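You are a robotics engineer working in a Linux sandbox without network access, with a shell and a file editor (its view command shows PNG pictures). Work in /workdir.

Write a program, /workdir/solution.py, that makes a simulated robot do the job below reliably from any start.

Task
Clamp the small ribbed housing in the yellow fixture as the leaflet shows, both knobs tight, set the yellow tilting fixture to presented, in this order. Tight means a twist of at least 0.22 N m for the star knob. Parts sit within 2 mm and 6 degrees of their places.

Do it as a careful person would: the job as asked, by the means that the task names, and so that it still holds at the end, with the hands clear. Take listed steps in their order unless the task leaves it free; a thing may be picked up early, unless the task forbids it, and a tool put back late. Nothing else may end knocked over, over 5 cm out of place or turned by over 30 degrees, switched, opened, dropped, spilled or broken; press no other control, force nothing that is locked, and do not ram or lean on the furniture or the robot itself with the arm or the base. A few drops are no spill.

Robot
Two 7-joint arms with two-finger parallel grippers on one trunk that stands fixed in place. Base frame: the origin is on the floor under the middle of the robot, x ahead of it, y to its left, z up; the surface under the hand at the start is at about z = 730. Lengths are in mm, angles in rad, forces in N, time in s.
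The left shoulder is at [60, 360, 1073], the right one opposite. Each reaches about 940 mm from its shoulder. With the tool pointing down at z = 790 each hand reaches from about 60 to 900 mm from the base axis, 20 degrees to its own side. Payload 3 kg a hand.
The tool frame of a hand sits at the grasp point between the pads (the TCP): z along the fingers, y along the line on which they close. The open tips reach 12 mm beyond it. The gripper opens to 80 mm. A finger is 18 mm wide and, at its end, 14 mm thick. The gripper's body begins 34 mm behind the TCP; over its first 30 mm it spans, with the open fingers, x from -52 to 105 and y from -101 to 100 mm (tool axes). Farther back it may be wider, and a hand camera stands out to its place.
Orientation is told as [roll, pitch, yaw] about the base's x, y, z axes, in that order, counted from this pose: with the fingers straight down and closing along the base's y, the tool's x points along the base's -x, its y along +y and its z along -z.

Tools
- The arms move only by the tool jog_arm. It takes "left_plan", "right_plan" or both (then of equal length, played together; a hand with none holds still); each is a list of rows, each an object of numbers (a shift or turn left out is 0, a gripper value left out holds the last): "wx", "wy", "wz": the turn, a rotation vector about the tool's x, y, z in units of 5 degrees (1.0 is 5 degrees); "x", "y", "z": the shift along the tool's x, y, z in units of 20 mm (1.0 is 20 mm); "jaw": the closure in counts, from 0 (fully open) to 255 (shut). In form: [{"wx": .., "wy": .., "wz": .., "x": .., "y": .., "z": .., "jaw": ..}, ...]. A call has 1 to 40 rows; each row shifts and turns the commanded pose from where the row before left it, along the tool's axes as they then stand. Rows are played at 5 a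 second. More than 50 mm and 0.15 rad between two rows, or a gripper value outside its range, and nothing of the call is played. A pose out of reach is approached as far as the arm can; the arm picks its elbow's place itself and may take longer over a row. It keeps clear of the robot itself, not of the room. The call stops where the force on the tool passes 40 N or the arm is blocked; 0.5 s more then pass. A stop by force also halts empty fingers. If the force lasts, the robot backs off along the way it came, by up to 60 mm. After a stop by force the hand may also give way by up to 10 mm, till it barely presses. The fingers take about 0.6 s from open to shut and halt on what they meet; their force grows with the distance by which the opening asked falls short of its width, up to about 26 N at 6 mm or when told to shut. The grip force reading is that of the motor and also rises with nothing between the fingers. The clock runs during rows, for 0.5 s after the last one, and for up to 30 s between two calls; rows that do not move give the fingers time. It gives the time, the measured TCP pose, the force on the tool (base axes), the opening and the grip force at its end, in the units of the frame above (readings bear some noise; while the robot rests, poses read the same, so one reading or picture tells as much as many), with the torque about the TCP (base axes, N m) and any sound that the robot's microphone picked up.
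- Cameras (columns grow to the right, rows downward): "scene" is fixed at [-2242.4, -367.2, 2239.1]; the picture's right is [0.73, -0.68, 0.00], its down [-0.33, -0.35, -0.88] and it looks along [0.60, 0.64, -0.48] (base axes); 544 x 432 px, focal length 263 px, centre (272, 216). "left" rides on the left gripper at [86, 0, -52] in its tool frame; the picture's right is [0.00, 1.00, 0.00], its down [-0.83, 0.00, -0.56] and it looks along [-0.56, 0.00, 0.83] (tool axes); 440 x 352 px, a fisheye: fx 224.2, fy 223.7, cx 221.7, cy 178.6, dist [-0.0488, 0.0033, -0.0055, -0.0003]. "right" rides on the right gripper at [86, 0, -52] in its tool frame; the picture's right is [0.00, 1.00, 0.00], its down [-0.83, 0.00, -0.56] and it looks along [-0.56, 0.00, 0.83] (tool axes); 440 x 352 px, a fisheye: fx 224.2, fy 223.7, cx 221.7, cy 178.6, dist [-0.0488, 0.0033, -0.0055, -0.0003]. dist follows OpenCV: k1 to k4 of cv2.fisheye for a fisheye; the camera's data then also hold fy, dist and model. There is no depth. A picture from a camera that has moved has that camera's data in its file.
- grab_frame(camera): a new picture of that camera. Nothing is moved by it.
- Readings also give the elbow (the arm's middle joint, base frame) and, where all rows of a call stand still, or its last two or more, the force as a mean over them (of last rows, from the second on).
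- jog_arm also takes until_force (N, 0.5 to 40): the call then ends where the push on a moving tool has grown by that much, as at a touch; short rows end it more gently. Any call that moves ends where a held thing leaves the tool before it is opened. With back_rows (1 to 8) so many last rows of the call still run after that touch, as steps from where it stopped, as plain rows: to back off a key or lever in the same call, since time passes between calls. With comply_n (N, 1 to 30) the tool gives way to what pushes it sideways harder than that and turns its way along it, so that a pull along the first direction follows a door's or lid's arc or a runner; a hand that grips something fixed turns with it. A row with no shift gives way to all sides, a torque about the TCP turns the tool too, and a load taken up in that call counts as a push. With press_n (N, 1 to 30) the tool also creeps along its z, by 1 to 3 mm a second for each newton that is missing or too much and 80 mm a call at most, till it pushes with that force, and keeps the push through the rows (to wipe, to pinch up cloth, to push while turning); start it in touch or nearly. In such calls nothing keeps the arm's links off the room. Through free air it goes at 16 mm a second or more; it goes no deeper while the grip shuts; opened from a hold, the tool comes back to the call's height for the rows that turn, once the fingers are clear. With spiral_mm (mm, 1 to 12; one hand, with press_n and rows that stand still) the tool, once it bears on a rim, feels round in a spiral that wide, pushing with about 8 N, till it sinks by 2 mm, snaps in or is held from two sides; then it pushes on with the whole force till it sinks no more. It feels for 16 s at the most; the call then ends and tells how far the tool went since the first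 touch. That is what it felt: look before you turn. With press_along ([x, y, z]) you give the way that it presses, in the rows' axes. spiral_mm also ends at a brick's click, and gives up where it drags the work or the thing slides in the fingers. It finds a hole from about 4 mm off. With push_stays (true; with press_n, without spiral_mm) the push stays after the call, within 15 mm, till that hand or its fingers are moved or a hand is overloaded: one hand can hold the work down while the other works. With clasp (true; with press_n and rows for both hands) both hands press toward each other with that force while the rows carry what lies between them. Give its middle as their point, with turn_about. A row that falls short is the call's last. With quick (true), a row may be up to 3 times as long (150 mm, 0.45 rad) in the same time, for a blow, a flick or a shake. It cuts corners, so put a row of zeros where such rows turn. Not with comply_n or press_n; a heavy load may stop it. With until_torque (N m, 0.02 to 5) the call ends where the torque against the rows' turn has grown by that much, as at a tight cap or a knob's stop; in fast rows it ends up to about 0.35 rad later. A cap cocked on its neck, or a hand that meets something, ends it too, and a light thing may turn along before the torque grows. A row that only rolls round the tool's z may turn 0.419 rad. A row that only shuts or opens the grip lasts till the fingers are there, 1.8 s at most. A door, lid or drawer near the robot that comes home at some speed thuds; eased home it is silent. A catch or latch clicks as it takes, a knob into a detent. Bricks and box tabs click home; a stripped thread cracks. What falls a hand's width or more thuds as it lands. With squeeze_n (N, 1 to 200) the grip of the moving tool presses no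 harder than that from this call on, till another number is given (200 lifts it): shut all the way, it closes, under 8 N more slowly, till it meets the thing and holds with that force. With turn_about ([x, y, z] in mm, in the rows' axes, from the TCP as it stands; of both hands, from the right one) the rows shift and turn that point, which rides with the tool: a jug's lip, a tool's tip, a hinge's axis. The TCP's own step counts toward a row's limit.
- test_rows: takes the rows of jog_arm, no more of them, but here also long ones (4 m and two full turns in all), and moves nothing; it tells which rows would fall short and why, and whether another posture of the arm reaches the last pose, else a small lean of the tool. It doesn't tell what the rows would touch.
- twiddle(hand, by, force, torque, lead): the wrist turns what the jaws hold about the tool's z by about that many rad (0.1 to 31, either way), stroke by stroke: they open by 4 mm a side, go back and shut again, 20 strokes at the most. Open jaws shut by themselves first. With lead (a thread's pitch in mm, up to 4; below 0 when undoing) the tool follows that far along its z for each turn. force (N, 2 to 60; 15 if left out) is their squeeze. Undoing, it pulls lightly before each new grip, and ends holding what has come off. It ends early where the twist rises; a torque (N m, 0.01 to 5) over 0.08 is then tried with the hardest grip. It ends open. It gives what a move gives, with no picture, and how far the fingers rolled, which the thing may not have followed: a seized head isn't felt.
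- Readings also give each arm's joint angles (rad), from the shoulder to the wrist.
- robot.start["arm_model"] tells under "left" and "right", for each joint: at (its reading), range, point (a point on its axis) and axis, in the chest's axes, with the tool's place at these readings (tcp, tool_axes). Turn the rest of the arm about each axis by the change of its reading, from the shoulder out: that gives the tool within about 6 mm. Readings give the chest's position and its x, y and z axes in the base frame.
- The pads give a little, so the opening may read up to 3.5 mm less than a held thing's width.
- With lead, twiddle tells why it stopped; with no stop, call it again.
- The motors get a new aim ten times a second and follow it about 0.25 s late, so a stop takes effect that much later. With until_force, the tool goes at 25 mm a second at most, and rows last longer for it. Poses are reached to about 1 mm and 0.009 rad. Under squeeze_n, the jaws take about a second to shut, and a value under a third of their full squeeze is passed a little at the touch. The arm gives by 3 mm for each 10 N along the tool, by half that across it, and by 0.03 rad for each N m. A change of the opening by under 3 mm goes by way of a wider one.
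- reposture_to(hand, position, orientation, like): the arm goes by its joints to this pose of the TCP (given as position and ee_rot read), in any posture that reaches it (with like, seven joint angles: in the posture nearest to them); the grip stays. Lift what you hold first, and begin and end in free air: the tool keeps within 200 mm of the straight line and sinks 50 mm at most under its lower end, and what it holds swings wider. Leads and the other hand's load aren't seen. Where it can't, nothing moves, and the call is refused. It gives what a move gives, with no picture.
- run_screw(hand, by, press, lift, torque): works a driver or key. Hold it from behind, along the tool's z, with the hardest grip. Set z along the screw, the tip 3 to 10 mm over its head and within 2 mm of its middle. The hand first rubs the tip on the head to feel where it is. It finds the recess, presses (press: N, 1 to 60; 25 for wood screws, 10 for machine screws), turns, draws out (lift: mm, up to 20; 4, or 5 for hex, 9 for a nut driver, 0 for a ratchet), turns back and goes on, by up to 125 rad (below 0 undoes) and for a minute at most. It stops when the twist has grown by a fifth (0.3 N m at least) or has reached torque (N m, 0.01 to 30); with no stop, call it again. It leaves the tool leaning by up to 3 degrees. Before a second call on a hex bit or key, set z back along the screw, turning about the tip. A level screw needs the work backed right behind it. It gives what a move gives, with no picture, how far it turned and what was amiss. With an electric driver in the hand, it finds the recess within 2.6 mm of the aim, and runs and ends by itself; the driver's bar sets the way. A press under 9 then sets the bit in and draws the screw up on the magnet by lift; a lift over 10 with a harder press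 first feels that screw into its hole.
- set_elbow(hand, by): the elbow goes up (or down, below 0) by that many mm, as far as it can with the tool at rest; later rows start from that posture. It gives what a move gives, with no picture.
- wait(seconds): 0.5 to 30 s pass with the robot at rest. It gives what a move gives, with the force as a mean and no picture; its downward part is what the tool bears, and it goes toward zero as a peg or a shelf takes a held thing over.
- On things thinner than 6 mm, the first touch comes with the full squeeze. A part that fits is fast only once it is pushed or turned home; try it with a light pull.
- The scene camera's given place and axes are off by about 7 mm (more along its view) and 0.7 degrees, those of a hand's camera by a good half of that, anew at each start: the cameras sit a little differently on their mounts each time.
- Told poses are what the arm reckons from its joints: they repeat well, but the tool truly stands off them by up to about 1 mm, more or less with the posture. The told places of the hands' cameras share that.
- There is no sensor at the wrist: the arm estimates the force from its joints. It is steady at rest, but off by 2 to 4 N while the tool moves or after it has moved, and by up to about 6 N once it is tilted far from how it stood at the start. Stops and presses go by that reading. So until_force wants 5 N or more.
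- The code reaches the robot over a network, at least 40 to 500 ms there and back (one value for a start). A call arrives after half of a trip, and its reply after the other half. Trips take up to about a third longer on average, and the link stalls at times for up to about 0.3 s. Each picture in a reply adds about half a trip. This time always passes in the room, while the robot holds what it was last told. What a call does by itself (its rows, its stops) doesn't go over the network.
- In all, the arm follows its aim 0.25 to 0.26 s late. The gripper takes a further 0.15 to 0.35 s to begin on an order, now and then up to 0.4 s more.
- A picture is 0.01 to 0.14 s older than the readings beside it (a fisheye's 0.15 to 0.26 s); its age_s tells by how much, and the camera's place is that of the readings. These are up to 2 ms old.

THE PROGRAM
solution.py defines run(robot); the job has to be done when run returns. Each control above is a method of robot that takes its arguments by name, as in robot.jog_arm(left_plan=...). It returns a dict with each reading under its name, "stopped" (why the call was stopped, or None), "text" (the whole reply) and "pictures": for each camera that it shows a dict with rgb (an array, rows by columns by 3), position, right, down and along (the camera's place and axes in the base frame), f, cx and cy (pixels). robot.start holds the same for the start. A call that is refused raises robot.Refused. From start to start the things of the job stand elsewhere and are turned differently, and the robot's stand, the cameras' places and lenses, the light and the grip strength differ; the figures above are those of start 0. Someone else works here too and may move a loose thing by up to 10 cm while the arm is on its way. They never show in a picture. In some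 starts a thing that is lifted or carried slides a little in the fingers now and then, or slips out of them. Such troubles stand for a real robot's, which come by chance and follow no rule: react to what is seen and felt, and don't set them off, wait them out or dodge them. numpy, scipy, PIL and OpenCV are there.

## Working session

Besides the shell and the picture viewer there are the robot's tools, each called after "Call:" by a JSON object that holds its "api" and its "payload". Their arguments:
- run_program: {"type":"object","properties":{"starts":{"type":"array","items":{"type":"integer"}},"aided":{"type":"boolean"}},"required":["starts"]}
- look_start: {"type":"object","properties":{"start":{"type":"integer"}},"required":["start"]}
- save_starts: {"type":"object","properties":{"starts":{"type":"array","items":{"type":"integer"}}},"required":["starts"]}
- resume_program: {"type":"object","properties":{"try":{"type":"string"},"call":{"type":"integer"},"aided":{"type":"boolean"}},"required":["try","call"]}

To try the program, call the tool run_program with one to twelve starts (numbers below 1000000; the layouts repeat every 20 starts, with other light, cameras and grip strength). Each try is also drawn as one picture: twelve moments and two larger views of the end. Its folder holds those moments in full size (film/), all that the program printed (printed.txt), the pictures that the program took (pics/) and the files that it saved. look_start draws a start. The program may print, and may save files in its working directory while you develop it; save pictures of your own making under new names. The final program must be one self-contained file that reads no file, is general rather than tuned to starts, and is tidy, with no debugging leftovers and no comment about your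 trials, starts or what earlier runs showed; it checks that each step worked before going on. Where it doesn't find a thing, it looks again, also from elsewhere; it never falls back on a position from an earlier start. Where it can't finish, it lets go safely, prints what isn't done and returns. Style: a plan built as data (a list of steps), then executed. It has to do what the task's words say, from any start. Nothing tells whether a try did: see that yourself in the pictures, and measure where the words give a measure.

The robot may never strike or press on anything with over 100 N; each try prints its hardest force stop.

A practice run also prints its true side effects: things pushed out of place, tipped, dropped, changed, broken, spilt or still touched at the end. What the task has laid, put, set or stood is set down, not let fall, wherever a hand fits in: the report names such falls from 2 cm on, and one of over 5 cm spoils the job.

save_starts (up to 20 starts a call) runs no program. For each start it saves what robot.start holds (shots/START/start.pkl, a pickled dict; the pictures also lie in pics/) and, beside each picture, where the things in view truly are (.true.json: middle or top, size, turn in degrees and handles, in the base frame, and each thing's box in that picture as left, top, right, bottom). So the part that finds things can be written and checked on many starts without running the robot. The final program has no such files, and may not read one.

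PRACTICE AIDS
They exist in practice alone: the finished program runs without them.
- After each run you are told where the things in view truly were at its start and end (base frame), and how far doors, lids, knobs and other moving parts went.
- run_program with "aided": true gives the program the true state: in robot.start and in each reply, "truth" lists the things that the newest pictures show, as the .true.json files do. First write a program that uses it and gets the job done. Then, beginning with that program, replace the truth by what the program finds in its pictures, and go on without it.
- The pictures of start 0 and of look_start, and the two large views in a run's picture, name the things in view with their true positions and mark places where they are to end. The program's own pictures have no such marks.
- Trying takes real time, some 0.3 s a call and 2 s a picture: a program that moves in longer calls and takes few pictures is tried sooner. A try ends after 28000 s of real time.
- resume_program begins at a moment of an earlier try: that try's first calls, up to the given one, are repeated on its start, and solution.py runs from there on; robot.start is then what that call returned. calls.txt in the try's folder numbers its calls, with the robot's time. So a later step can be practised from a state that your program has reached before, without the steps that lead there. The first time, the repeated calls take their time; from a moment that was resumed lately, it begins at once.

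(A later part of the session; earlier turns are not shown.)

Call:
{"api": "run_program", "payload": {"starts": [17,6,8], "aided": true}}

```text
start 17: the program ran to its end; ended at 649 s after 325 calls; force stops 0; side effects: none; picture: runs/028_start17/film.png
truly, at the start (base frame, mm): small ribbed housing middle [391.0, 287.0, 752.0], turned -63.0 degrees; clamp strap middle [610.0, 400.0, 735.0], turned 144.0 degrees; clamp strap middle [692.0, 235.0, 735.0], turned -81.0 degrees; star knob middle [579.0, -136.0, 740.0], turned 149.0 degrees; star knob middle [717.0, 12.0, 740.0], turned 114.0 degrees; yellow tilting fixture middle [581.0, 68.0, 795.0], turned to -0.0 degrees (shut 0.0, open 40.0); wide bore plug middle [623.0, -353.0, 738.0], turned -90.0 degrees; oil seal middle [538.0, -353.0, 736.0], turned -90.0 degrees
truly, at the end (base frame, mm): small ribbed housing middle [569.0, 82.0, 809.0], turned -90.0 degrees; clamp strap middle [551.0, 162.0, 829.0], turned 89.0 degrees; clamp strap middle [552.0, 2.0, 829.0], turned 90.0 degrees; star knob middle [542.0, 2.0, 841.0], turned 46.0 degrees; star knob middle [542.0, 162.0, 841.0], turned 19.0 degrees; yellow tilting fixture middle [583.0, 68.0, 798.0], turned to 40.0 degrees (shut 0.0, open 40.0); oil seal middle [538.0, -353.0, 736.0], turned -90.0 degrees; wide bore plug middle [623.0, -353.0, 738.0], turned -90.0 degrees
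truly, parts that move: yellow tilting fixture turns from 0 (shut) to 40 (open) degrees: -0 at the start, -0 to 40 on the way, 40 at the end
Done: the housing is clamped and the fixture is presented.

start 6: the program ran to its end; ended at 817 s after 407 calls; force stops 0; side effects: none; picture: runs/028_start6/film.png
truly, at the start (base frame, mm): small ribbed housing middle [476.0, 304.0, 752.0], turned 157.0 degrees; clamp strap middle [757.0, 147.0, 735.0], turned -95.0 degrees; clamp strap middle [668.0, 285.0, 735.0], turned 61.0 degrees; star knob middle [633.0, -191.0, 740.0], turned 128.0 degrees; star knob middle [445.0, -93.0, 740.0], turned 47.0 degrees; yellow tilting fixture middle [631.0, 18.0, 795.0], turned to -0.0 degrees (shut 0.0, open 40.0); wide bore plug middle [673.0, -403.0, 738.0], turned -90.0 degrees; oil seal middle [588.0, -403.0, 736.0], turned -90.0 degrees
truly, at the end (base frame, mm): small ribbed housing middle [619.0, 32.0, 809.0], turned -90.0 degrees; clamp strap middle [602.0, -48.0, 829.0], turned -90.0 degrees; clamp strap middle [601.0, 112.0, 829.0], turned -90.0 degrees; star knob middle [592.0, -48.0, 841.0], turned 24.0 degrees; star knob middle [592.0, 112.0, 841.0], turned -21.0 degrees; yellow tilting fixture middle [633.0, 18.0, 798.0], turned to 40.0 degrees (shut 0.0, open 40.0); oil seal middle [588.0, -403.0, 736.0], turned -90.0 degrees; wide bore plug middle [673.0, -403.0, 738.0], turned -90.0 degrees
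truly, parts that move: yellow tilting fixture turns from 0 (shut) to 40 (open) degrees: -0 at the start, -0 to 40 on the way, 40 at the end
  trouble: something slipped from the right hand
  trouble: the strap slipped from the left hand
Done: the housing is clamped and the fixture is presented.

start 8: the program ran to its end; ended at 586 s after 318 calls; force stops 0; side effects: none; picture: runs/028_start8/film.png
truly, at the start (base frame, mm): small ribbed housing middle [425.0, 142.0, 752.0], turned -97.0 degrees; clamp strap middle [755.0, 12.0, 735.0], turned -5.0 degrees; clamp strap middle [831.0, 312.0, 735.0], turned -164.0 degrees; star knob middle [637.0, -297.0, 740.0], turned -20.0 degrees; star knob middle [515.0, -216.0, 740.0], turned 116.0 degrees; yellow tilting fixture middle [631.0, -32.0, 795.0], turned to -0.0 degrees (shut 0.0, open 40.0); oil seal middle [588.0, -453.0, 736.0], turned -90.0 degrees; wide bore plug middle [673.0, -453.0, 738.0], turned -90.0 degrees
truly, at the end (base frame, mm): small ribbed housing middle [619.0, -18.0, 809.0], turned -90.0 degrees; clamp strap middle [601.0, 63.0, 829.0], turned 90.0 degrees; clamp strap middle [602.0, -97.0, 829.0], turned 90.0 degrees; star knob middle [592.0, 62.0, 841.0], turned -75.0 degrees; star knob middle [592.0, -98.0, 841.0], turned 84.0 degrees; yellow tilting fixture middle [633.0, -32.0, 798.0], turned to 40.0 degrees (shut 0.0, open 40.0); oil seal middle [588.0, -453.0, 736.0], turned -90.0 degrees; wide bore plug middle [673.0, -453.0, 738.0], turned -90.0 degrees
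truly, parts that move: yellow tilting fixture turns from 0 (shut) to 40 (open) degrees: -0 at the start, -0 to 40 on the way, 40 at the end
Done: the housing is clamped and the fixture is presented.
```

```bash
cd /workdir; grep -vE "fit_near fixture|  pic |approach $|take $|aim $|insert $|check_seat $" runs/028_start6/log.txt | cut -c1-165 | sed -n 8,130p
```

```text
[34 44s]   easiest_carry housing [476, 305, 730]y157 right [476, 305, 768]y-23t0 (0, 180, 55, True) open 79 -> seat [628, 32, 790]y-90 cost 2.4 
[39 79s]   notice h[475, 304, 730]y157 s[757, 147, 730]y85 s[668, 285, 730]y60 k[445, -92, 730]y48 k[634, -191, 730]y7 
[41 84s]   feel left 0.0 
[44 88s]   fit_in_hand [ 0.25  0.98  0.1   0.71 -1.1   0.14] sup 0.51 n 411 
[46 90s]   TEXT heard: thud
[47 91s]   stop right  the held thing left the tool; the [474.0, 304.0, 908.0] F [ 1.9 -0.5  1.2] T [-0.04  0.1   0.03] w 0.0
[47 91s] PRINT   trouble: something slipped from the right hand
[47 91s] recover 
[49 91s] install the housing
[49 91s] survey 
[64 112s]   spot_leaflets ['[827, 65, 730]y2', '[830, -579, 730]y0'] 
[64 112s]   notice h[476, 304, 730]y158 s[669, 286, 730]y61 s[759, 148, 730]y85 k[634, -190, 730]y7 k[445, -92, 730]y45 (9.5)
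[64 112s]   easiest_carry housing [476, 304, 730]y158 left [476, 304, 768]y158t0 (0, 0, 55, True) open 79 -> seat [628, 32, 790]y-90 cost 0.6 
[67 130s]   notice h[476, 304, 730]y158 s[669, 286, 730]y61 s[759, 148, 730]y85 k[634, -190, 730]y7 k[445, -92, 730]y45 
[69 135s]   feel left 0.0 
[72 139s]   fit_in_hand [ 0.39 -0.16 -0.16  0.07 -0.94 -0.22] sup 0.63 n 421 
[77 147s]   fit_in_hand [-4.35  0.    1.92 -0.2   1.02  0.43] sup 0.64 n 411 
[79 149s]   fit_in_hand [-0.07 -0.01  0.08 -0.09  0.03  0.02] sup 0.65 n 410 
[81 154s]   stop left  the force on the tool changed by  [628.0, 36.0, 831.0] F [-0.6  0.5 -1. ] T [-0.03 -0.02  0.25] w 53.5
[82 156s]   stop left  the force on the tool changed by  [628.0, 36.0, 831.0] F [-0.9  0.5  0.2] T [0.01 0.   0.2 ] w 53.5
[82 156s]   feel left 6.4 
[85 159s]   fit_near part [-0.06  0.4   1.05  0.28 -0.32 -0.01] sup 0.64 n 417
[85 159s] install the left strap
[85 159s]   easiest_carry strap [669, 286, 730]y61 left [669, 286, 744]y61t0 (0, 0, 22, True) open 46 -> seat [628, 112, 834]y-90 cost 0.2 
[90 168s]   notice s[668, 285, 730]y61 s[756, 147, 730]y84 k[634, -190, 730]y7 k[445, -92, 730]y45 
[92 173s]   feel left 0.0 
[95 176s] PRINT   trouble: the strap slipped from the left hand
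[95 176s] recover 
[97 176s] install the left strap
[97 176s] survey 
[112 196s]   spot_leaflets ['[824, 64, 730]y2', '[827, -575, 730]y0'] 
[112 196s]   notice s[676, 277, 730]y57 s[757, 147, 730]y85 k[446, -93, 730]y48 k[634, -190, 730]y10 (5.8)
[112 196s]   easiest_carry strap [676, 277, 730]y57 left [676, 277, 744]y57t0 (0, 0, 22, True) open 46 -> seat [628, 112, 834]y-90 cost 0.2 
[118 213s]   notice s[676, 276, 730]y57 s[757, 147, 730]y84 k[446, -93, 730]y48 k[634, -190, 730]y10 
[120 218s]   feel left 0.0 
[123 222s]   fit_in_hand [-1.05 -0.31  2.83 -0.23 -1.47 -0.12] sup 0.65 n 118 
[127 229s]   fit_in_hand [-0.23  0.47  5.03  0.16 -1.36  0.51] sup 0.61 n 104 
[129 231s]   fit_in_hand [ 0.01  0.05 -0.01  0.1  -0.01  0.06] sup 0.62 n 104 
[131 236s]   feel left 0.0 
[134 240s]   fit_near part [-0.86 -0.17 -1.59  0.46 -0.58  1.09] sup 0.75 n 105
[134 240s] install the right strap
[134 240s]   easiest_carry strap [757, 147, 730]y84 left [757, 147, 744]y-36t0 (0, 240, 58, False) open 80.0 -> stage [388, -7, 730]y60 cost 7.0 
[139 247s]   notice s[757, 148, 730]y85 k[446, -93, 730]y48 k[634, -190, 730]y10 
[141 252s]   feel left 0.0 
[143 256s] lay_down 
[148 266s]   stop left  the force on the tool changed by  [388.0, -7.0, 744.0] F [-1.   0.7  2.2] T [-0.01 -0.19  0.19] w 60.8
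[149 267s]   stop left  the force on the tool changed by  [388.0, -8.0, 744.0] F [-1.1  1.2  2.9] T [ 0.01 -0.13  0.09] w 60.8
[149 267s]   feel left 8.1 
[152 271s]   notice s[387, -6, 730]y61 k[444, -92, 730]y46 k[634, -190, 730]y10 
[152 271s]   easiest_carry strap [387, -6, 730]y61 right [387, -6, 744]y61t0 (0, 0, 22, True) open 46 -> seat [628, -48, 834]y90 cost 0.2 
[158 282s]   notice s[387, -8, 730]y61 k[444, -93, 730]y47 k[634, -190, 730]y10 
[160 286s]   feel left 0.0 
[163 290s]   fit_in_hand [-1.63  1.09  1.06  0.08  0.63 -0.44] sup 0.71 n 109 
[167 295s]   fit_in_hand [-0.67 -0.14  1.7   0.09 -2.46  1.08] sup 0.54 n 113 
[169 296s]   fit_in_hand [ 2.48  0.04 -2.17  0.39  1.08 -0.78] sup 0.59 n 111 
[171 298s]   fit_in_hand [-1.41  0.05  0.1   0.18  1.23 -0.07] sup 0.62 n 110 
[173 303s]   stop right  the force on the tool changed by  [628.0, -48.0, 848.0] F [ 1.8 -1.1  0.3] T [0.13 0.1  0.06] w 21.5
[174 304s]   stop right  the force on the tool changed by  [628.0, -48.0, 848.0] F [ 1.4 -2.1  1.3] T [0.02 0.06 0.09] w 21.5
[174 304s]   feel left 4.8 
[177 308s]   fit_near part [-0.73  0.36 -0.69  0.21 -0.17 -0.25] sup 0.88 n 106
[177 308s] install the left knob
[177 308s]   easiest_carry knob [444, -93, 730]y47 left [444, -93, 752]y-23t0 (0, 290, 34, True) open 58 -> seat [628, 112, 851]y45 cost 0.3 (1.8)
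[183 320s]   notice k[444, -93, 730]y47 k[634, -190, 730]y10 
[185 325s]   feel left 0.0 
[188 329s]   fit_in_hand [ 1.09 -0.09  0.04  0.3  -0.64  0.37] sup 0.60 n 150 
[192 333s]   fit_in_hand [-0.28  0.06  0.23  0.21  0.15  0.28] sup 0.62 n 150 
[194 335s]   fit_in_hand [-0.02 -0.06  0.08 -0.05 -0.26 -0.18] sup 0.59 n 150 
[196 339s]   stop left  the force on the tool changed by  [628.0, 111.0, 878.0] F [-1.7  0.9 -0.5] T [0.13 0.05 0.05] w 32.8
[197 340s]   stop left  the force on the tool changed by  [628.0, 112.0, 874.0] F [-0.3 -0.6  1.5] T [ 0.28 -0.02  0.22] w 32.8
[198 342s]   stop left  the force on the tool changed by  [628.0, 112.0, 874.0] F [ 0.  -0.6  2. ] T [ 0.27 -0.01  0.25] w 32.8
[198 342s]   feel left 6.1 
[201 345s]   fit_near part [ 0.05  0.03  0.23 -0.19 -0.57  0.51] sup 0.71 n 170
[201 345s] run_down the left knob
[201 345s]   free_yaws ('left', np.float64(-172.5), np.float64(37.5)) 
[206 353s]   feel left 0.0 
[238 444s]   wind False turns 5.30 (5.3, 0.35, 20) 
[238 444s] install the right knob
[238 444s]   easiest_carry knob [634, -190, 730]y10 right [634, -191, 752]y60t5 (0, 50, 34, True) open 58 -> seat [628, -48, 851]y-45 cost 0.6 
[244 453s]   notice k[633, -191, 730]y8 
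[246 458s]   feel left 0.0 
[249 461s]   fit_in_hand [ 2.2   1.3  -0.09  0.94 -0.84  0.88] sup 0.50 n 153 
[254 468s]   fit_in_hand [-0.06 -0.08 -0.07  0.16  0.42  0.15] sup 0.48 n 154 
[256 469s]   fit_in_hand [ 0.24  0.1  -0.24  0.11  0.41  0.02] sup 0.48 n 152 
[258 473s]   stop right  the force on the tool changed by  [629.0, -49.0, 880.0] F [-0.3 -0.9  1.8] T [ 0.25 -0.08  0.11] w 32.8
[259 474s]   stop right  the force on the tool changed by  [630.0, -49.0, 880.0] F [ 0.2 -0.9  1.2] T [0.12 0.01 0.01] w 32.6
[259 474s]   feel left 12.5 
[260 480s]   stop right  it sank and bears again, or is he [627.0, -48.0, 874.0] F [ 0.  -0.7  3. ] T [ 0.23 -0.02  0.05] w 32.8
[260 480s]   TEXT the right tool went since the first touch: [-1.4, 0.1, -1.2]
[263 484s]   fit_near part [-0.46  0.16 -0.11  0.71 -0.09 -6.73] sup 0.65 n 168
[263 484s] run_down the right knob
[263 484s]   free_yaws ('left', np.float64(-125.0), np.float64(5.0)) 
[270 496s]   feel left 0.0 
[279 518s]   stop left  the torque grew by the amount ask [628.0, -49.0, 865.0] F [ 0.3 -0.3  2.3] T [ 0.06 -0.04 -0.04] w 33.2
[320 617s]   wind False turns 5.30 (5.3, 0.35, 20) 
[320 617s] tighten the right knob
[320 617s]   free_yaws ('left', np.float64(-125.0), np.float64(5.0)) 
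[325 623s]   feel left 0.0 
[334 655s]   stop left  the torque grew by the amount ask [628.0, -48.0, 867.0] F [-0.8  0.2  3.4] T [ 0.09  0.12 -0.08] w 32.6
[337 661s]   stop left  the torque grew by the amount ask [628.0, -49.0, 867.0] F [ 0.  -0.2  1.7] T [0.01 0.07 0.04] w 32.9
[340 667s]   stop left  the torque grew by the amount ask [628.0, -49.0, 867.0] F [ 0.2 -1.6  2.5] T [ 0.16  0.11 -0.03] w 32.8
[346 688s]   stop left  the torque grew by the amount ask [628.0, -48.0, 868.0] F [ 0.3 -2.4  1.2] T [ 0.19 -0.17 -0.09] w 32.8
[348 692s]   wind True turns 6.54 (np.float64(7.8), 0.48, 4) 
[348 692s]   free_yaws ('left', np.float64(-125.0), np.float64(5.0)) 
[349 692s]   fit_near part [-0.66 -0.11 -0.66 -0.61  0.18  4.5 ] sup 0.62 n 171
[349 692s] tighten the left knob
[349 692s]   free_yaws ('left', np.float64(-172.5), np.float64(37.5)) 
[354 699s]   feel left 0.0 
[361 733s]   stop left  the torque grew by the amount ask [628.0, 111.0, 866.0] F [ 0.7 -0.3  1.1] T [-0.13  0.16 -0.08] w 32.8
[364 740s]   stop left  the torque grew by the amount ask [628.0, 112.0, 866.0] F [2.1 0.1 3. ] T [-0.38 -0.06 -0.13] w 32.8
[367 750s]   stop left  the torque grew by the amount ask [628.0, 112.0, 866.0] F [ 0.7 -1.6  1.2] T [-0.13 -0.07  0.01] w 32.8
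[370 755s]   stop left  the torque grew by the amount ask [628.0, 112.0, 866.0] F [-2.4 -2.1  1.9] T [0.53 0.1  0.08] w 32.9
[372 759s]   wind True turns 6.39 (np.float64(7.8), 0.48, 4) 
[372 759s]   free_yaws ('left', np.float64(-172.5), np.float64(37.5)) 
[373 759s]   fit_near part [-0.26 -0.18 -0.44  0.42  0.07 -1.98] sup 0.69 n 171
[373 759s] tighten the right knob
[373 759s]   free_yaws ('left', np.float64(-125.0), np.float64(5.0)) 
[378 766s]   feel left 0.0 
[381 771s]   stop left  the torque grew by the amount ask [628.0, -49.0, 866.0] F [ 0.2 -0.2  2.3] T [-0.19 -0.05 -0.14] w 32.8
[384 777s]   stop left  the torque grew by the amount ask [628.0, -49.0, 866.0] F [-1.4 -0.5  3.2] T [ 0.41  0.02 -0.08] w 32.8
[386 780s]   wind True turns 6.61 (np.float64(9.04074510808811), 0.48, 4) 
[386 780s]   free_yaws ('left', np.float64(-125.0), np.float64(5.0)) 
[387 780s]   fit_near part [-0.61 -0.17 -0.62 -0.87  0.37  4.91] sup 0.62 n 171
[387 780s] present 
```

View /workdir/runs/028_start6/film.png

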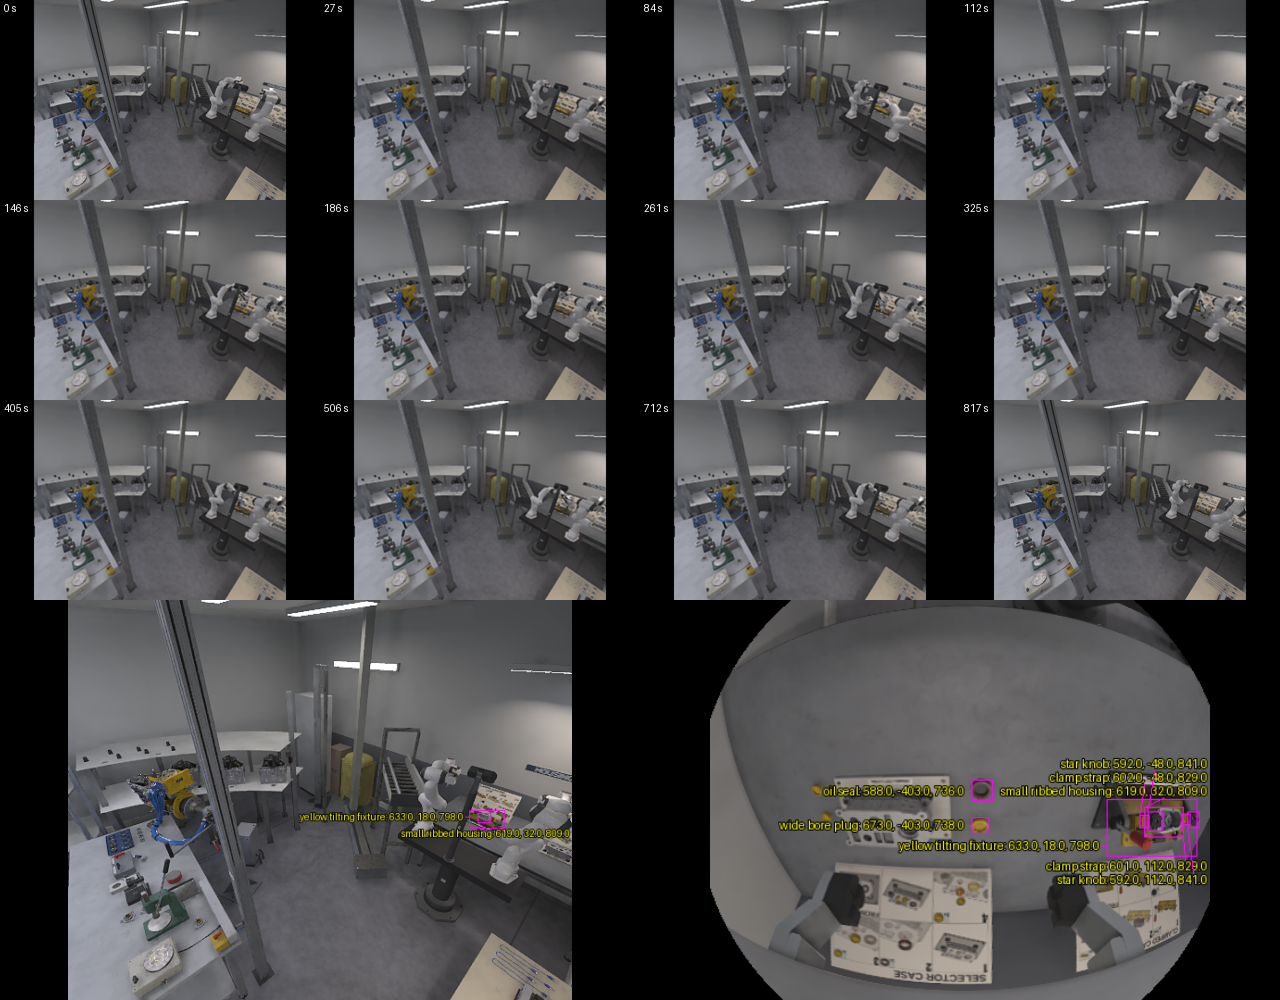

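Call:
{"api": "run_program", "payload": {"starts": [40,41,42,43,44,45,47,49,50,52,54,56], "aided": true}}

```text
start 40: the program ran to its end; ended at 203 s after 128 calls; force stops 0; side effects: pf knob is still touched; picture: runs/029_start40/film.png
truly, at the start (base frame, mm): small ribbed housing middle [715.0, 102.0, 752.0], turned -96.0 degrees; clamp strap middle [579.0, 356.0, 735.0], turned 88.0 degrees; clamp strap middle [708.0, 335.0, 735.0], turned 11.0 degrees; star knob middle [645.0, -130.0, 740.0], turned 92.0 degrees; star knob middle [721.0, -4.0, 740.0], turned -70.0 degrees; yellow tilting fixture middle [581.0, 68.0, 795.0], turned to -0.0 degrees (shut 0.0, open 40.0); oil seal middle [538.0, -353.0, 736.0], turned -90.0 degrees; wide bore plug middle [623.0, -353.0, 738.0], turned -90.0 degrees
truly, at the end (base frame, mm): small ribbed housing middle [578.0, 82.0, 812.0], turned -90.0 degrees; clamp strap middle [578.0, 161.0, 839.0], turned -91.0 degrees; clamp strap middle [578.0, 2.0, 839.0], turned -91.0 degrees; star knob middle [645.0, -130.0, 740.0], turned 92.0 degrees; star knob middle [720.0, -6.0, 797.0], turned -70.0 degrees; yellow tilting fixture middle [581.0, 68.0, 795.0], turned to -0.0 degrees (shut 0.0, open 40.0); leaflet middle [868.0, 108.0, 863.0], turned -88.0 degrees; wide bore plug middle [623.0, -353.0, 738.0], turned -90.0 degrees; oil seal middle [538.0, -353.0, 736.0], turned -90.0 degrees
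truly, parts that move: yellow tilting fixture turns from 0 (shut) to 40 (open) degrees: -0 at the start, -0 to -0 on the way, -0 at the end
  trouble: the left arm finds no way to its goal
  trouble: the left arm finds no way to its goal
  trouble: the left arm finds no way to its goal
  trouble: the left arm finds no way to its goal
  trouble: the left arm finds no way to its goal
  trouble: the left arm finds no way to its goal
  trouble: the left arm finds no way to its goal
  trouble: the left arm finds no way to its goal
  trouble: the left arm finds no way to its goal
  trouble: the left arm finds no way to its goal
  trouble: the left arm finds no way to its goal
  trouble: the left arm finds no way to its goal
  trouble: the left arm finds no way to its goal
  trouble: the left arm finds no way to its goal
  trouble: the left arm finds no way to its goal
  trouble: the left arm finds no way to its goal
  trouble: the left arm finds no way to its goal
  trouble: the left arm finds no way to its goal
  trouble: the left arm finds no way to its goal
  trouble: the left arm finds no way to its goal
  trouble: the left arm finds no way to its goal
  trouble: the left arm finds no way to its goal
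  trouble: the left arm finds no way to its goal
  trouble: the left arm finds no way to its goal
  trouble: the left arm finds no way to its goal
Not done: put on the left knob; run the left knob down; put on the right knob; run the right knob down; tighten the right knob; tighten the left knob; try the right knob again; tilt the fixture to presented; take the hands away

start 41: the program ran to its end; ended at 747 s after 340 calls; force stops 0; side effects: none; picture: runs/029_start41/film.png
truly, at the start (base frame, mm): small ribbed housing middle [422.0, 42.0, 752.0], turned 54.0 degrees; clamp strap middle [445.0, 290.0, 735.0], turned -160.0 degrees; clamp strap middle [707.0, 104.0, 735.0], turned 54.0 degrees; star knob middle [598.0, -306.0, 740.0], turned -58.0 degrees; star knob middle [652.0, -203.0, 740.0], turned -55.0 degrees; yellow tilting fixture middle [581.0, 18.0, 795.0], turned to -0.0 degrees (shut 0.0, open 40.0); leaflet middle [865.0, 148.0, 863.0], turned -85.0 degrees; oil seal middle [538.0, -403.0, 736.0], turned -90.0 degrees; wide bore plug middle [623.0, -403.0, 738.0], turned -90.0 degrees; leaflet middle [867.0, -578.0, 863.0], turned -90.0 degrees
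truly, at the end (base frame, mm): small ribbed housing middle [569.0, 32.0, 809.0], turned -90.0 degrees; clamp strap middle [551.0, 111.0, 829.0], turned 89.0 degrees; clamp strap middle [552.0, -49.0, 830.0], turned -90.0 degrees; star knob middle [542.0, 112.0, 841.0], turned 112.0 degrees; star knob middle [542.0, -48.0, 841.0], turned -150.0 degrees; yellow tilting fixture middle [583.0, 18.0, 798.0], turned to 40.0 degrees (shut 0.0, open 40.0); oil seal middle [538.0, -403.0, 736.0], turned -90.0 degrees; wide bore plug middle [623.0, -403.0, 738.0], turned -90.0 degrees
truly, parts that move: yellow tilting fixture turns from 0 (shut) to 40 (open) degrees: -0 at the start, -0 to 40 on the way, 40 at the end
Done: the housing is clamped and the fixture is presented.

start 42: the program ran to its end; ended at 851 s after 388 calls; force stops 0; side effects: none; picture: runs/029_start42/film.png
truly, at the start (base frame, mm): small ribbed housing middle [724.0, 243.0, 752.0], turned 110.0 degrees; clamp strap middle [472.0, 127.0, 735.0], turned -126.0 degrees; clamp strap middle [751.0, -5.0, 735.0], turned 46.0 degrees; star knob middle [500.0, -62.0, 740.0], turned -30.0 degrees; star knob middle [597.0, -292.0, 740.0], turned -109.0 degrees; yellow tilting fixture middle [631.0, -32.0, 795.0], turned to -0.0 degrees (shut 0.0, open 40.0)
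truly, at the end (base frame, mm): small ribbed housing middle [619.0, -18.0, 809.0], turned -90.0 degrees; clamp strap middle [601.0, 62.0, 829.0], turned 90.0 degrees; clamp strap middle [602.0, -98.0, 830.0], turned -91.0 degrees; star knob middle [592.0, 62.0, 841.0], turned -81.0 degrees; star knob middle [592.0, -98.0, 841.0], turned -98.0 degrees; yellow tilting fixture middle [633.0, -32.0, 798.0], turned to 40.0 degrees (shut 0.0, open 40.0); oil seal middle [588.0, -453.0, 736.0], turned -90.0 degrees; wide bore plug middle [673.0, -453.0, 738.0], turned -90.0 degrees
truly, parts that move: yellow tilting fixture turns from 0 (shut) to 40 (open) degrees: -0 at the start, -0 to 40 on the way, 40 at the end
Done: the housing is clamped and the fixture is presented.

start 43: the program ran to its end; ended at 648 s after 328 calls; force stops 0; side effects: none; picture: runs/029_start43/film.png
truly, at the start (base frame, mm): small ribbed housing middle [788.0, 414.0, 752.0], turned -151.0 degrees; clamp strap middle [418.0, 212.0, 735.0], turned -6.0 degrees; clamp strap middle [504.0, 431.0, 735.0], turned 119.0 degrees; star knob middle [459.0, -73.0, 740.0], turned 7.0 degrees; star knob middle [575.0, -217.0, 740.0], turned 76.0 degrees; yellow tilting fixture middle [581.0, 68.0, 795.0], turned to -0.0 degrees (shut 0.0, open 40.0); wide bore plug middle [623.0, -353.0, 738.0], turned -90.0 degrees; leaflet middle [793.0, 114.0, 863.0], turned -76.0 degrees
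truly, at the end (base frame, mm): small ribbed housing middle [569.0, 82.0, 809.0], turned -90.0 degrees; clamp strap middle [552.0, 2.0, 830.0], turned -90.0 degrees; clamp strap middle [552.0, 162.0, 829.0], turned 90.0 degrees; star knob middle [542.0, 162.0, 841.0], turned -70.0 degrees; star knob middle [542.0, 2.0, 841.0], turned 140.0 degrees; yellow tilting fixture middle [583.0, 68.0, 798.0], turned to 40.0 degrees (shut 0.0, open 40.0); oil seal middle [538.0, -353.0, 736.0], turned -90.0 degrees; wide bore plug middle [623.0, -353.0, 738.0], turned -90.0 degrees
truly, parts that move: yellow tilting fixture turns from 0 (shut) to 40 (open) degrees: -0 at the start, -0 to 40 on the way, 40 at the end
Done: the housing is clamped and the fixture is presented.

start 44: the program ran to its end; ended at 565 s after 315 calls; force stops 0; side effects: none; picture: runs/029_start44/film.png
truly, at the start (base frame, mm): small ribbed housing middle [408.0, 135.0, 752.0], turned 145.0 degrees; clamp strap middle [592.0, 279.0, 735.0], turned 168.0 degrees; clamp strap middle [652.0, 216.0, 735.0], turned 104.0 degrees; star knob middle [618.0, -264.0, 740.0], turned 173.0 degrees; star knob middle [475.0, -122.0, 740.0], turned 143.0 degrees; yellow tilting fixture middle [631.0, -32.0, 795.0], turned to -0.0 degrees (shut 0.0, open 40.0); oil seal middle [588.0, -453.0, 736.0], turned -90.0 degrees; wide bore plug middle [673.0, -453.0, 738.0], turned -90.0 degrees
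truly, at the end (base frame, mm): small ribbed housing middle [619.0, -18.0, 809.0], turned -90.0 degrees; clamp strap middle [601.0, 62.0, 829.0], turned -90.0 degrees; clamp strap middle [602.0, -97.0, 829.0], turned 89.0 degrees; star knob middle [592.0, -98.0, 841.0], turned 64.0 degrees; star knob middle [592.0, 62.0, 841.0], turned -162.0 degrees; yellow tilting fixture middle [633.0, -32.0, 798.0], turned to 39.8 degrees (shut 0.0, open 40.0); oil seal middle [588.0, -453.0, 736.0], turned -90.0 degrees; wide bore plug middle [673.0, -453.0, 738.0], turned -90.0 degrees
truly, parts that move: yellow tilting fixture turns from 0 (shut) to 40 (open) degrees: -0 at the start, -0 to 39.8 on the way, 39.8 at the end
Done: the housing is clamped and the fixture is presented.

start 45: the program ran to its end; ended at 673 s after 331 calls; force stops 0; side effects: none; picture: runs/029_start45/film.png
truly, at the start (base frame, mm): small ribbed housing middle [531.0, 229.0, 752.0], turned -135.0 degrees; clamp strap middle [648.0, 262.0, 735.0], turned 115.0 degrees; clamp strap middle [821.0, 55.0, 735.0], turned 36.0 degrees; star knob middle [533.0, -123.0, 740.0], turned 164.0 degrees; star knob middle [742.0, -249.0, 740.0], turned 132.0 degrees; yellow tilting fixture middle [681.0, -32.0, 795.0], turned to -0.0 degrees (shut 0.0, open 40.0); oil seal middle [638.0, -453.0, 736.0], turned -90.0 degrees
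truly, at the end (base frame, mm): small ribbed housing middle [669.0, -18.0, 809.0], turned -90.0 degrees; clamp strap middle [651.0, 63.0, 829.0], turned 90.0 degrees; clamp strap middle [652.0, -98.0, 830.0], turned -90.0 degrees; star knob middle [642.0, 62.0, 841.0], turned 21.0 degrees; star knob middle [642.0, -98.0, 841.0], turned -30.0 degrees; yellow tilting fixture middle [683.0, -32.0, 798.0], turned to 39.8 degrees (shut 0.0, open 40.0); oil seal middle [638.0, -453.0, 736.0], turned -90.0 degrees
truly, parts that move: yellow tilting fixture turns from 0 (shut) to 40 (open) degrees: -0 at the start, -0 to 39.8 on the way, 39.8 at the end
Done: the housing is clamped and the fixture is presented.

start 47: the program ran to its end; ended at 258 s after 196 calls; force stops 0; side effects: none; picture: runs/029_start47/film.png
truly, at the start (base frame, mm): small ribbed housing middle [605.0, 391.0, 752.0], turned -53.0 degrees; clamp strap middle [738.0, 368.0, 735.0], turned 125.0 degrees; clamp strap middle [785.0, 134.0, 735.0], turned 90.0 degrees; star knob middle [760.0, -102.0, 740.0], turned -10.0 degrees; star knob middle [379.0, 48.0, 740.0], turned 46.0 degrees; yellow tilting fixture middle [631.0, 68.0, 795.0], turned to -0.0 degrees (shut 0.0, open 40.0); oil seal middle [588.0, -353.0, 736.0], turned -90.0 degrees; wide bore plug middle [673.0, -353.0, 738.0], turned -90.0 degrees
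truly, at the end (base frame, mm): small ribbed housing middle [628.0, 82.0, 812.0], turned -90.0 degrees; clamp strap middle [629.0, 161.0, 839.0], turned 90.0 degrees; clamp strap middle [395.0, -88.0, 741.0], turned 49.0 degrees; star knob middle [760.0, -102.0, 740.0], turned -10.0 degrees; star knob middle [379.0, 48.0, 740.0], turned 46.0 degrees; yellow tilting fixture middle [631.0, 68.0, 795.0], turned to -0.0 degrees (shut 0.0, open 40.0); oil seal middle [588.0, -353.0, 736.0], turned -90.0 degrees; wide bore plug middle [673.0, -353.0, 738.0], turned -90.0 degrees
truly, parts that move: yellow tilting fixture turns from 0 (shut) to 40 (open) degrees: -0 at the start, -0 to -0 on the way, -0 at the end
  trouble: the strap slipped from the right hand
  trouble: no strap is in sight and within reach
  trouble: no strap is in sight and within reach
  trouble: no strap is in sight and within reach
  trouble: no strap is in sight and within reach
  trouble: no strap is in sight and within reach
Not done: lay the right strap; put on the left knob; run the left knob down; put on the right knob; run the right knob down; tighten the right knob; tighten the left knob; try the right knob again; tilt the fixture to presented; take the hands away

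start 49: the program ran to its end; ended at 332 s after 189 calls; force stops 0; side effects: pf knob is still touched; picture: runs/029_start49/film.png
truly, at the start (base frame, mm): small ribbed housing middle [735.0, 403.0, 752.0], turned 69.0 degrees; clamp strap middle [742.0, 165.0, 735.0], turned -57.0 degrees; clamp strap middle [508.0, 286.0, 735.0], turned 152.0 degrees; star knob middle [659.0, -132.0, 740.0], turned -21.0 degrees; star knob middle [494.0, -17.0, 740.0], turned 52.0 degrees; yellow tilting fixture middle [631.0, 68.0, 795.0], turned to -0.0 degrees (shut 0.0, open 40.0)
truly, at the end (base frame, mm): small ribbed housing middle [628.0, 82.0, 812.0], turned -90.0 degrees; clamp strap middle [629.0, 2.0, 839.0], turned -90.0 degrees; clamp strap middle [628.0, 162.0, 839.0], turned 90.0 degrees; star knob middle [659.0, -132.0, 801.0], turned -21.0 degrees; star knob middle [628.0, 162.0, 855.0], turned -74.0 degrees; yellow tilting fixture middle [631.0, 68.0, 795.0], turned to 0.1 degrees (shut 0.0, open 40.0); oil seal middle [588.0, -353.0, 736.0], turned -90.0 degrees; leaflet middle [916.0, 204.0, 863.0], turned -92.0 degrees
truly, parts that move: yellow tilting fixture turns from 0 (shut) to 40 (open) degrees: -0 at the start, -0 to 0.4 on the way, 0.1 at the end
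  trouble: the right arm finds no way to its goal
  trouble: the right arm finds no way to its goal
  trouble: the right arm finds no way to its goal
  trouble: the right arm finds no way to its goal
  trouble: the right arm finds no way to its goal
  trouble: the right arm finds no way to its goal
  trouble: the right arm finds no way to its goal
  trouble: the right arm finds no way to its goal
  trouble: the right arm finds no way to its goal
  trouble: the right arm finds no way to its goal
  trouble: the right arm finds no way to its goal
  trouble: the right arm finds no way to its goal
  trouble: the right arm finds no way to its goal
  trouble: the right arm finds no way to its goal
  trouble: the right arm finds no way to its goal
  trouble: the right arm finds no way to its goal
  trouble: the right arm finds no way to its goal
  trouble: the right arm finds no way to its goal
  trouble: the right arm finds no way to its goal
  trouble: the right arm finds no way to its goal
  trouble: the right arm finds no way to its goal
  trouble: the right arm finds no way to its goal
  trouble: the right arm finds no way to its goal
  trouble: the right arm finds no way to its goal
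  trouble: the right arm finds no way to its goal
Not done: put on the right knob; run the right knob down; tighten the right knob; tighten the left knob; try the right knob again; tilt the fixture to presented; take the hands away

start 50: the program ran to its end; ended at 248 s after 132 calls; force stops 0; side effects: none; picture: runs/029_start50/film.png
truly, at the start (base frame, mm): small ribbed housing middle [680.0, 495.0, 752.0], turned 38.0 degrees; clamp strap middle [765.0, 320.0, 735.0], turned 70.0 degrees; clamp strap middle [482.0, 269.0, 735.0], turned -67.0 degrees; star knob middle [719.0, 47.0, 740.0], turned 149.0 degrees; star knob middle [517.0, 32.0, 740.0], turned 33.0 degrees; yellow tilting fixture middle [631.0, 218.0, 795.0], turned to -0.0 degrees (shut 0.0, open 40.0); oil seal middle [588.0, -203.0, 736.0], turned -90.0 degrees; wide bore plug middle [673.0, -203.0, 738.0], turned -90.0 degrees
truly, at the end (base frame, mm): small ribbed housing middle [816.0, 499.0, 757.0], turned 39.0 degrees; clamp strap middle [765.0, 320.0, 735.0], turned 70.0 degrees; clamp strap middle [482.0, 269.0, 735.0], turned -67.0 degrees; star knob middle [719.0, 47.0, 740.0], turned 149.0 degrees; star knob middle [517.0, 32.0, 740.0], turned 33.0 degrees; yellow tilting fixture middle [631.0, 218.0, 795.0], turned to -0.0 degrees (shut 0.0, open 40.0)
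truly, parts that move: yellow tilting fixture turns from 0 (shut) to 40 (open) degrees: -0 at the start, -0 to -0 on the way, -0 at the end
  trouble: something slipped from the left hand
  trouble: no housing is in sight and within reach
  trouble: no housing is in sight and within reach
  trouble: no housing is in sight and within reach
  trouble: no housing is in sight and within reach
  trouble: no housing is in sight and within reach
Not done: set the housing on its pins; lay the left strap; lay the right strap; put on the left knob; run the left knob down; put on the right knob; run the right knob down; tighten the right knob; tighten the left knob; try the right knob again; tilt the fixture to presented; take the hands away

start 52: the program ran to its end; ended at 421 s after 289 calls; force stops 0; side effects: none; picture: runs/029_start52/film.png
truly, at the start (base frame, mm): small ribbed housing middle [562.0, 107.0, 752.0], turned -150.0 degrees; clamp strap middle [820.0, 294.0, 735.0], turned -157.0 degrees; clamp strap middle [853.0, 31.0, 735.0], turned 58.0 degrees; star knob middle [657.0, -275.0, 740.0], turned 104.0 degrees; star knob middle [795.0, -155.0, 740.0], turned 71.0 degrees; yellow tilting fixture middle [731.0, 68.0, 795.0], turned to -0.0 degrees (shut 0.0, open 40.0); oil seal middle [688.0, -353.0, 736.0], turned -90.0 degrees; wide bore plug middle [773.0, -353.0, 738.0], turned -90.0 degrees
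truly, at the end (base frame, mm): small ribbed housing middle [728.0, 82.0, 812.0], turned -90.0 degrees; clamp strap middle [728.0, 163.0, 839.0], turned 90.0 degrees; clamp strap middle [729.0, 2.0, 839.0], turned 90.0 degrees; star knob middle [657.0, -275.0, 740.0], turned 104.0 degrees; star knob middle [917.0, 268.0, 740.0], turned 3.0 degrees; yellow tilting fixture middle [731.0, 68.0, 795.0], turned to 0.1 degrees (shut 0.0, open 40.0)
truly, parts that move: yellow tilting fixture turns from 0 (shut) to 40 (open) degrees: -0 at the start, -0 to 0.1 on the way, 0.1 at the end
  trouble: the right camera's pictures do not fit the fixture
  trouble: the left hand does not find the left knob
  trouble: the left hand does not find the left knob
  trouble: the left hand does not find the left knob
  trouble: the left hand does not find the left knob
  trouble: the left hand does not find the left knob
  trouble: the left hand does not find the left knob
Not done: run the left knob down; put on the right knob; run the right knob down; tighten the right knob; tighten the left knob; try the right knob again; tilt the fixture to presented; take the hands away

start 54: the program ran to its end; ended at 771 s after 378 calls; force stops 0; side effects: none; picture: runs/029_start54/film.png
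truly, at the start (base frame, mm): small ribbed housing middle [803.0, 214.0, 752.0], turned 99.0 degrees; clamp strap middle [688.0, 372.0, 735.0], turned -129.0 degrees; clamp strap middle [831.0, 115.0, 735.0], turned -167.0 degrees; star knob middle [595.0, -178.0, 740.0], turned 141.0 degrees; star knob middle [469.0, 123.0, 740.0], turned -40.0 degrees; yellow tilting fixture middle [681.0, 68.0, 795.0], turned to -0.0 degrees (shut 0.0, open 40.0); oil seal middle [638.0, -353.0, 736.0], turned -90.0 degrees; wide bore plug middle [723.0, -353.0, 738.0], turned -90.0 degrees
truly, at the end (base frame, mm): small ribbed housing middle [669.0, 82.0, 809.0], turned -90.0 degrees; clamp strap middle [651.0, 161.0, 829.0], turned 90.0 degrees; clamp strap middle [652.0, 2.0, 829.0], turned 89.0 degrees; star knob middle [642.0, 2.0, 841.0], turned -7.0 degrees; star knob middle [642.0, 162.0, 841.0], turned 110.0 degrees; yellow tilting fixture middle [683.0, 68.0, 798.0], turned to 39.9 degrees (shut 0.0, open 40.0); oil seal middle [638.0, -353.0, 736.0], turned -90.0 degrees
truly, parts that move: yellow tilting fixture turns from 0 (shut) to 40 (open) degrees: -0 at the start, -0 to 40 on the way, 39.9 at the end
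  trouble: the left hand closed to 0 mm on the knob
Done: the housing is clamped and the fixture is presented.

start 56: the program ran to its end; ended at 220 s after 118 calls; force stops 0; side effects: none; picture: runs/029_start56/film.png
truly, at the start (base frame, mm): small ribbed housing middle [502.0, 148.0, 752.0], turned 162.0 degrees; clamp strap middle [779.0, 298.0, 735.0], turned 142.0 degrees; clamp strap middle [845.0, 10.0, 735.0], turned -105.0 degrees; star knob middle [837.0, -74.0, 740.0], turned -80.0 degrees; star knob middle [723.0, -308.0, 740.0], turned 169.0 degrees; yellow tilting fixture middle [731.0, -82.0, 795.0], turned to -0.0 degrees (shut 0.0, open 40.0)
truly, at the end (base frame, mm): small ribbed housing middle [728.0, -68.0, 812.0], turned -91.0 degrees; clamp strap middle [728.0, 12.0, 839.0], turned 89.0 degrees; clamp strap middle [893.0, 89.0, 735.0], turned -100.0 degrees; star knob middle [837.0, -74.0, 740.0], turned -80.0 degrees; star knob middle [723.0, -308.0, 740.0], turned 169.0 degrees; yellow tilting fixture middle [731.0, -82.0, 795.0], turned to -0.0 degrees (shut 0.0, open 40.0); leaflet middle [1014.0, 15.0, 863.0], turned -94.0 degrees
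truly, parts that move: yellow tilting fixture turns from 0 (shut) to 40 (open) degrees: -0 at the start, -0 to 0.1 on the way, -0 at the end
  trouble: the left arm was stopped: stopped in row 37 (left hand): the arm was blocked; the commanded pose is now the measured one
  trouble: the left arm was stopped: stopped in row 3 (left hand): the arm was blocked (forearm on something outside); the commanded pose is now the measured one
  trouble: the left arm was stopped: stopped in row 2 (left hand): the arm was blocked (forearm on something outside); the commanded pose is now the measured one
  trouble: the left arm was stopped: stopped in row 3 (left hand): the arm was blocked (forearm on something outside); the commanded pose is now the measured one
  trouble: the left arm was stopped: stopped in row 3 (left hand): the arm was blocked; the commanded pose is now the measured one
  trouble: the left arm was stopped: stopped in row 3 (left hand): the arm was blocked (forearm on something outside); the commanded pose is now the measured one
  trouble: the left arm was stopped: stopped in row 2 (left hand): the arm was blocked; the commanded pose is now the measured one
Not done: lay the right strap; put on the left knob; run the left knob down; put on the right knob; run the right knob down; tighten the right knob; tighten the left knob; try the right knob again; tilt the fixture to presented; take the hands away
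```

```bash
cd /workdir; for s in 40 49; do echo == $s; grep -m1 -B12 "PRINT" runs/029_start$s/log.txt | cut -c1-190; done; echo == 52; grep -B24 -m1 "does not find" runs/029_start52/log.txt | cut -c1-180;  grep fit_cameras runs/029_start52/log.txt
```

```text
== 40
[124 198s]   TEXT stops so far: 1
[125 200s]   stop left  the arm was blocked (forearm on s [721.0, -5.0, 755.0] F [-0.1  2.1  1. ] T [-0.16  0.02  0.02] w 57.6
[125 200s]   TEXT the left forearm leant on something, up to 29 N
[125 200s]   TEXT stops so far: 2
[125 200s]   feel left 2.9 
[126 201s]   TEXT the left forearm leant on something, up to 9 N
[126 201s]   TEXT stops so far: 2
[127 203s]   TEXT the left forearm leant on something, up to 8 N
[127 203s]   TEXT stops so far: 2
[127 203s] insert 
[128 203s]   pic 29 insert left [720, -5, 812]y30t0
[128 203s]   fit_in_hand [ 1.28 -0.09  3.59  0.19 -0.87  1.66] sup 0.59 n 156 
[128 203s] PRINT   trouble: the left arm finds no way to its goal
== 49
[145 225s]   feel left 0.0 
[177 312s]   wind False turns 5.30 (5.3, 0.35, 20) 
[177 312s] install the right knob
[177 312s]   easiest_carry knob [658, -131, 730]y37 right [659, -132, 752]y137t10 (0, 100, 34, True) open 58 -> seat [627, 1, 851]y-90 cost 1.1 
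[177 312s] approach 
[184 324s]   pic 34 approach right [660, -130, 812]y137t10
[184 324s]   notice k[659, -131, 730]y40 
[184 324s] take 
[186 328s]   feel left 0.0 
[188 332s] insert 
[189 332s]   pic 35 insert right [659, -131, 812]y140t10
[189 332s]   fit_in_hand [-2.06  0.48  0.44  0.76  0.53  0.93] sup 0.55 n 155 
[189 332s] PRINT   trouble: the right arm finds no way to its goal
== 52
[202 323s] aim 
[203 323s]   pic 48 aim right [726, 162, 897]y41t22
[203 323s]   fit_in_hand [ 5.26 -0.02  0.05  0.2  12.4  -5.14] sup 0.43 n 160 
[203 323s]   fit_near fixture [-1.25 -0.99 -0.11  0.01  0.03  0.11] sup 0.67 n 123
[205 324s]   pic 49 aim right [730, 164, 889]y40t34
[205 324s]   fit_in_hand [-1.69  0.29  1.72 -0.05  0.51 -5.28] sup 0.54 n 162 
[205 324s]   fit_near fixture [-0.43 -0.88 -0.23 -0.02  0.01  0.08] sup 0.56 n 75
[207 326s]   pic 50 aim right [729, 164, 889]y40t34
[207 326s]   fit_in_hand [ 0.23 -0.24 -0.2  -0.06  0.11  0.22] sup 0.57 n 157 
[207 326s]   fit_near fixture [-0.88 -0.59 -0.1   0.    0.02  0.11] sup 0.59 n 75
[209 329s]   stop right  the force on the tool changed by  [728.0, 164.0, 880.0] F [0.1 1.1 1.6] T [-0.27  0.08  0.23] w 32.8
[210 330s]   stop right  the force on the tool changed by  [729.0, 164.0, 880.0] F [0.6 1.8 1.4] T [-0.28  0.18 -0.03] w 32.8
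[210 330s]   feel left 8.8 
[211 335s]   stop right  it sank and bears again, or is he [728.0, 170.0, 872.0] F [1.1 1.8 2. ] T [-0.19  0.06  0.15] w 32.8
[211 335s]   TEXT the right tool went since the first touch: [-0.9, 6.5, -7.8]
[213 339s] check_seat 
[214 339s]   pic 51 check_seat right [729, 170, 932]y40t36
[214 339s]   fit_near fixture [-0.75 -0.78 -0.3  -0.   -0.01  0.08] sup 0.72 n 49
[214 339s]   fit_near part [-0.8   0.9  -0.5   0.41 -0.39 -2.43] sup 0.27 n 168
[214 339s] run_down the left knob
[214 339s]   free_yaws ('left', np.float64(-167.5), np.float64(42.5)) 
[220 348s]   pic 52 run_down left [727, 162, 894]y42t0
[220 348s]   fit_near fixture [ 0.38  0.13 -0.21  0.02 -0.01 -0.08] sup 0.93 n 210
[221 351s]   feel left 0.0 
[223 354s] PRINT   trouble: the left hand does not find the left knob
[17 18s]   fit_cameras [2.32 5.73 5.21] [ 1.45  0.23 -0.21] F [721.89  84.   729.54] 0.07 sup 0.44 
[34 36s]   fit_cameras [-3.47  0.41 -1.58] [ 0.18 -0.14  0.47] F [727.58  80.21 729.69] -0.41 sup 0.72 
[51 56s]   fit_cameras [-4.37  2.93  5.17] [-0.39  0.1   0.14] F [728.78  83.05 729.66] 0.09 sup 0.79 
```

```bash
cd /workdir; echo == 56; grep -B16 -A8 -m1 "PRINT" runs/029_start56/log.txt | cut -c1-200; echo == 50;  grep -B12 -m1 "PRINT" runs/029_start50/log.txt | cut -c1-200; echo == 47;  grep -B8 -m1 "PRINT" runs/029_start47/log.txt | cut -c1-200
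```

```text
== 56
[80 153s] install the right strap
[80 153s]   easiest_carry strap [844, 12, 730]y75 left [862, 30, 759]y-145t30 (0, 0, 0, False) open 0 -> drag [844, 108, 730]y75 cost 16.1 (14.6)
[80 153s] approach 
[84 174s]   pic 21 approach left [863, 30, 819]y-145t30
[84 174s]   notice s[844, 12, 730]y75 k[836, -72, 730]y41 k[723, -308, 730]y49 
[84 174s] drag 
[85 178s]   feel left 0.0 
[86 180s]   feel left 0.0 
[87 181s] look_for 
[92 191s]   pic 22 look_for left [724, 80, 940]y-0t20
[92 191s]   notice s[893, 91, 730]y79 k[836, -72, 730]y41 k[723, -308, 730]y49 
[92 191s]   easiest_carry strap [893, 91, 730]y79 left [890, 92, 747]y154t37 (0, 75, 60, False) open 80.0 -> stage [448, 12, 730]y-120 cost 12.7 
[92 191s] approach 
[94 201s]   stop left  the arm was blocked; the commande [881.0, 90.0, 818.0] F [ 0.6 -0.7 -1.3] T [-0.03 -0.01  0.11] w 79.9
[94 201s]   TEXT the left forearm leant on something, up to 22 N
[94 201s]   TEXT stops so far: 1
[94 201s] PRINT   trouble: the left arm was stopped: stopped in row 37 (left hand): the arm was blocked; the commanded pose is now the measured one
[94 201s] recover 
[95 201s]   pic 23 recover left [881, 91, 819]y167t34
[96 201s]   pic 24 recover right [418, -440, 1097]y-0t0
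[96 201s] install the right strap
[96 201s]   easiest_carry strap [893, 91, 730]y79 left [890, 92, 747]y154t37 (0, 75, 60, False) open 80.0 -> stage [448, 12, 730]y-120 cost 12.7 
[96 201s] approach 
[98 204s]   stop left  the arm was blocked (forearm on s [882.0, 88.0, 819.0] F [ 2.8 -1.1  0.3] T [ 0.16  0.15 -0.06] w 79.9
[98 204s]   TEXT the left forearm leant on something, up to 29 N
== 50
[37 73s]   notice h[739, 467, 730]y45 s[482, 269, 730]y114 s[767, 319, 730]y70 k[720, 47, 730]y28 k[518, 33, 730]y32 
[37 73s]   easiest_carry housing [739, 467, 730]y45 left [739, 467, 768]y45t0 (0, 0, 55, True) open 79 -> seat [629, 231, 790]y-90 cost 0.6 
[37 73s] approach 
[40 76s]   pic 11 approach left [740, 467, 828]y45t0
[40 76s]   notice h[742, 466, 730]y45 s[482, 269, 730]y114 s[767, 319, 730]y70 k[720, 47, 730]y28 k[518, 33, 730]y32 
[40 76s] take 
[42 82s]   feel left 0.0 
[44 86s] insert 
[45 86s]   pic 12 insert left [741, 467, 828]y45t0
[45 86s]   fit_in_hand [ 1.3   0.18 -1.01  0.15 -0.45 -0.14] sup 0.61 n 417 
[47 90s]   stop left  the held thing left the tool; the [741.0, 468.0, 908.0] F [0.  1.  0.4] T [-0.03 -0.21  0.06] w 0.0
[47 90s]   TEXT heard: thud
[47 90s] PRINT   trouble: something slipped from the left hand
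== 47
[99 136s]   easiest_carry strap [387, -79, 730]y33 right [387, -79, 744]y33t0 (0, 0, 22, True) open 46 -> seat [626, 3, 834]y90 cost 0.2 
[99 136s] approach 
[105 146s]   pic 24 approach right [385, -79, 804]y33t0
[105 146s]   notice s[390, -77, 730]y33 k[380, 53, 730]y42 k[757, -100, 730]y49 
[105 146s] take 
[107 150s]   feel left 0.0 
[109 153s] insert 
[110 153s]   pic 25 insert right [390, -78, 804]y33t0
[110 153s] PRINT   trouble: the strap slipped from the right hand
```

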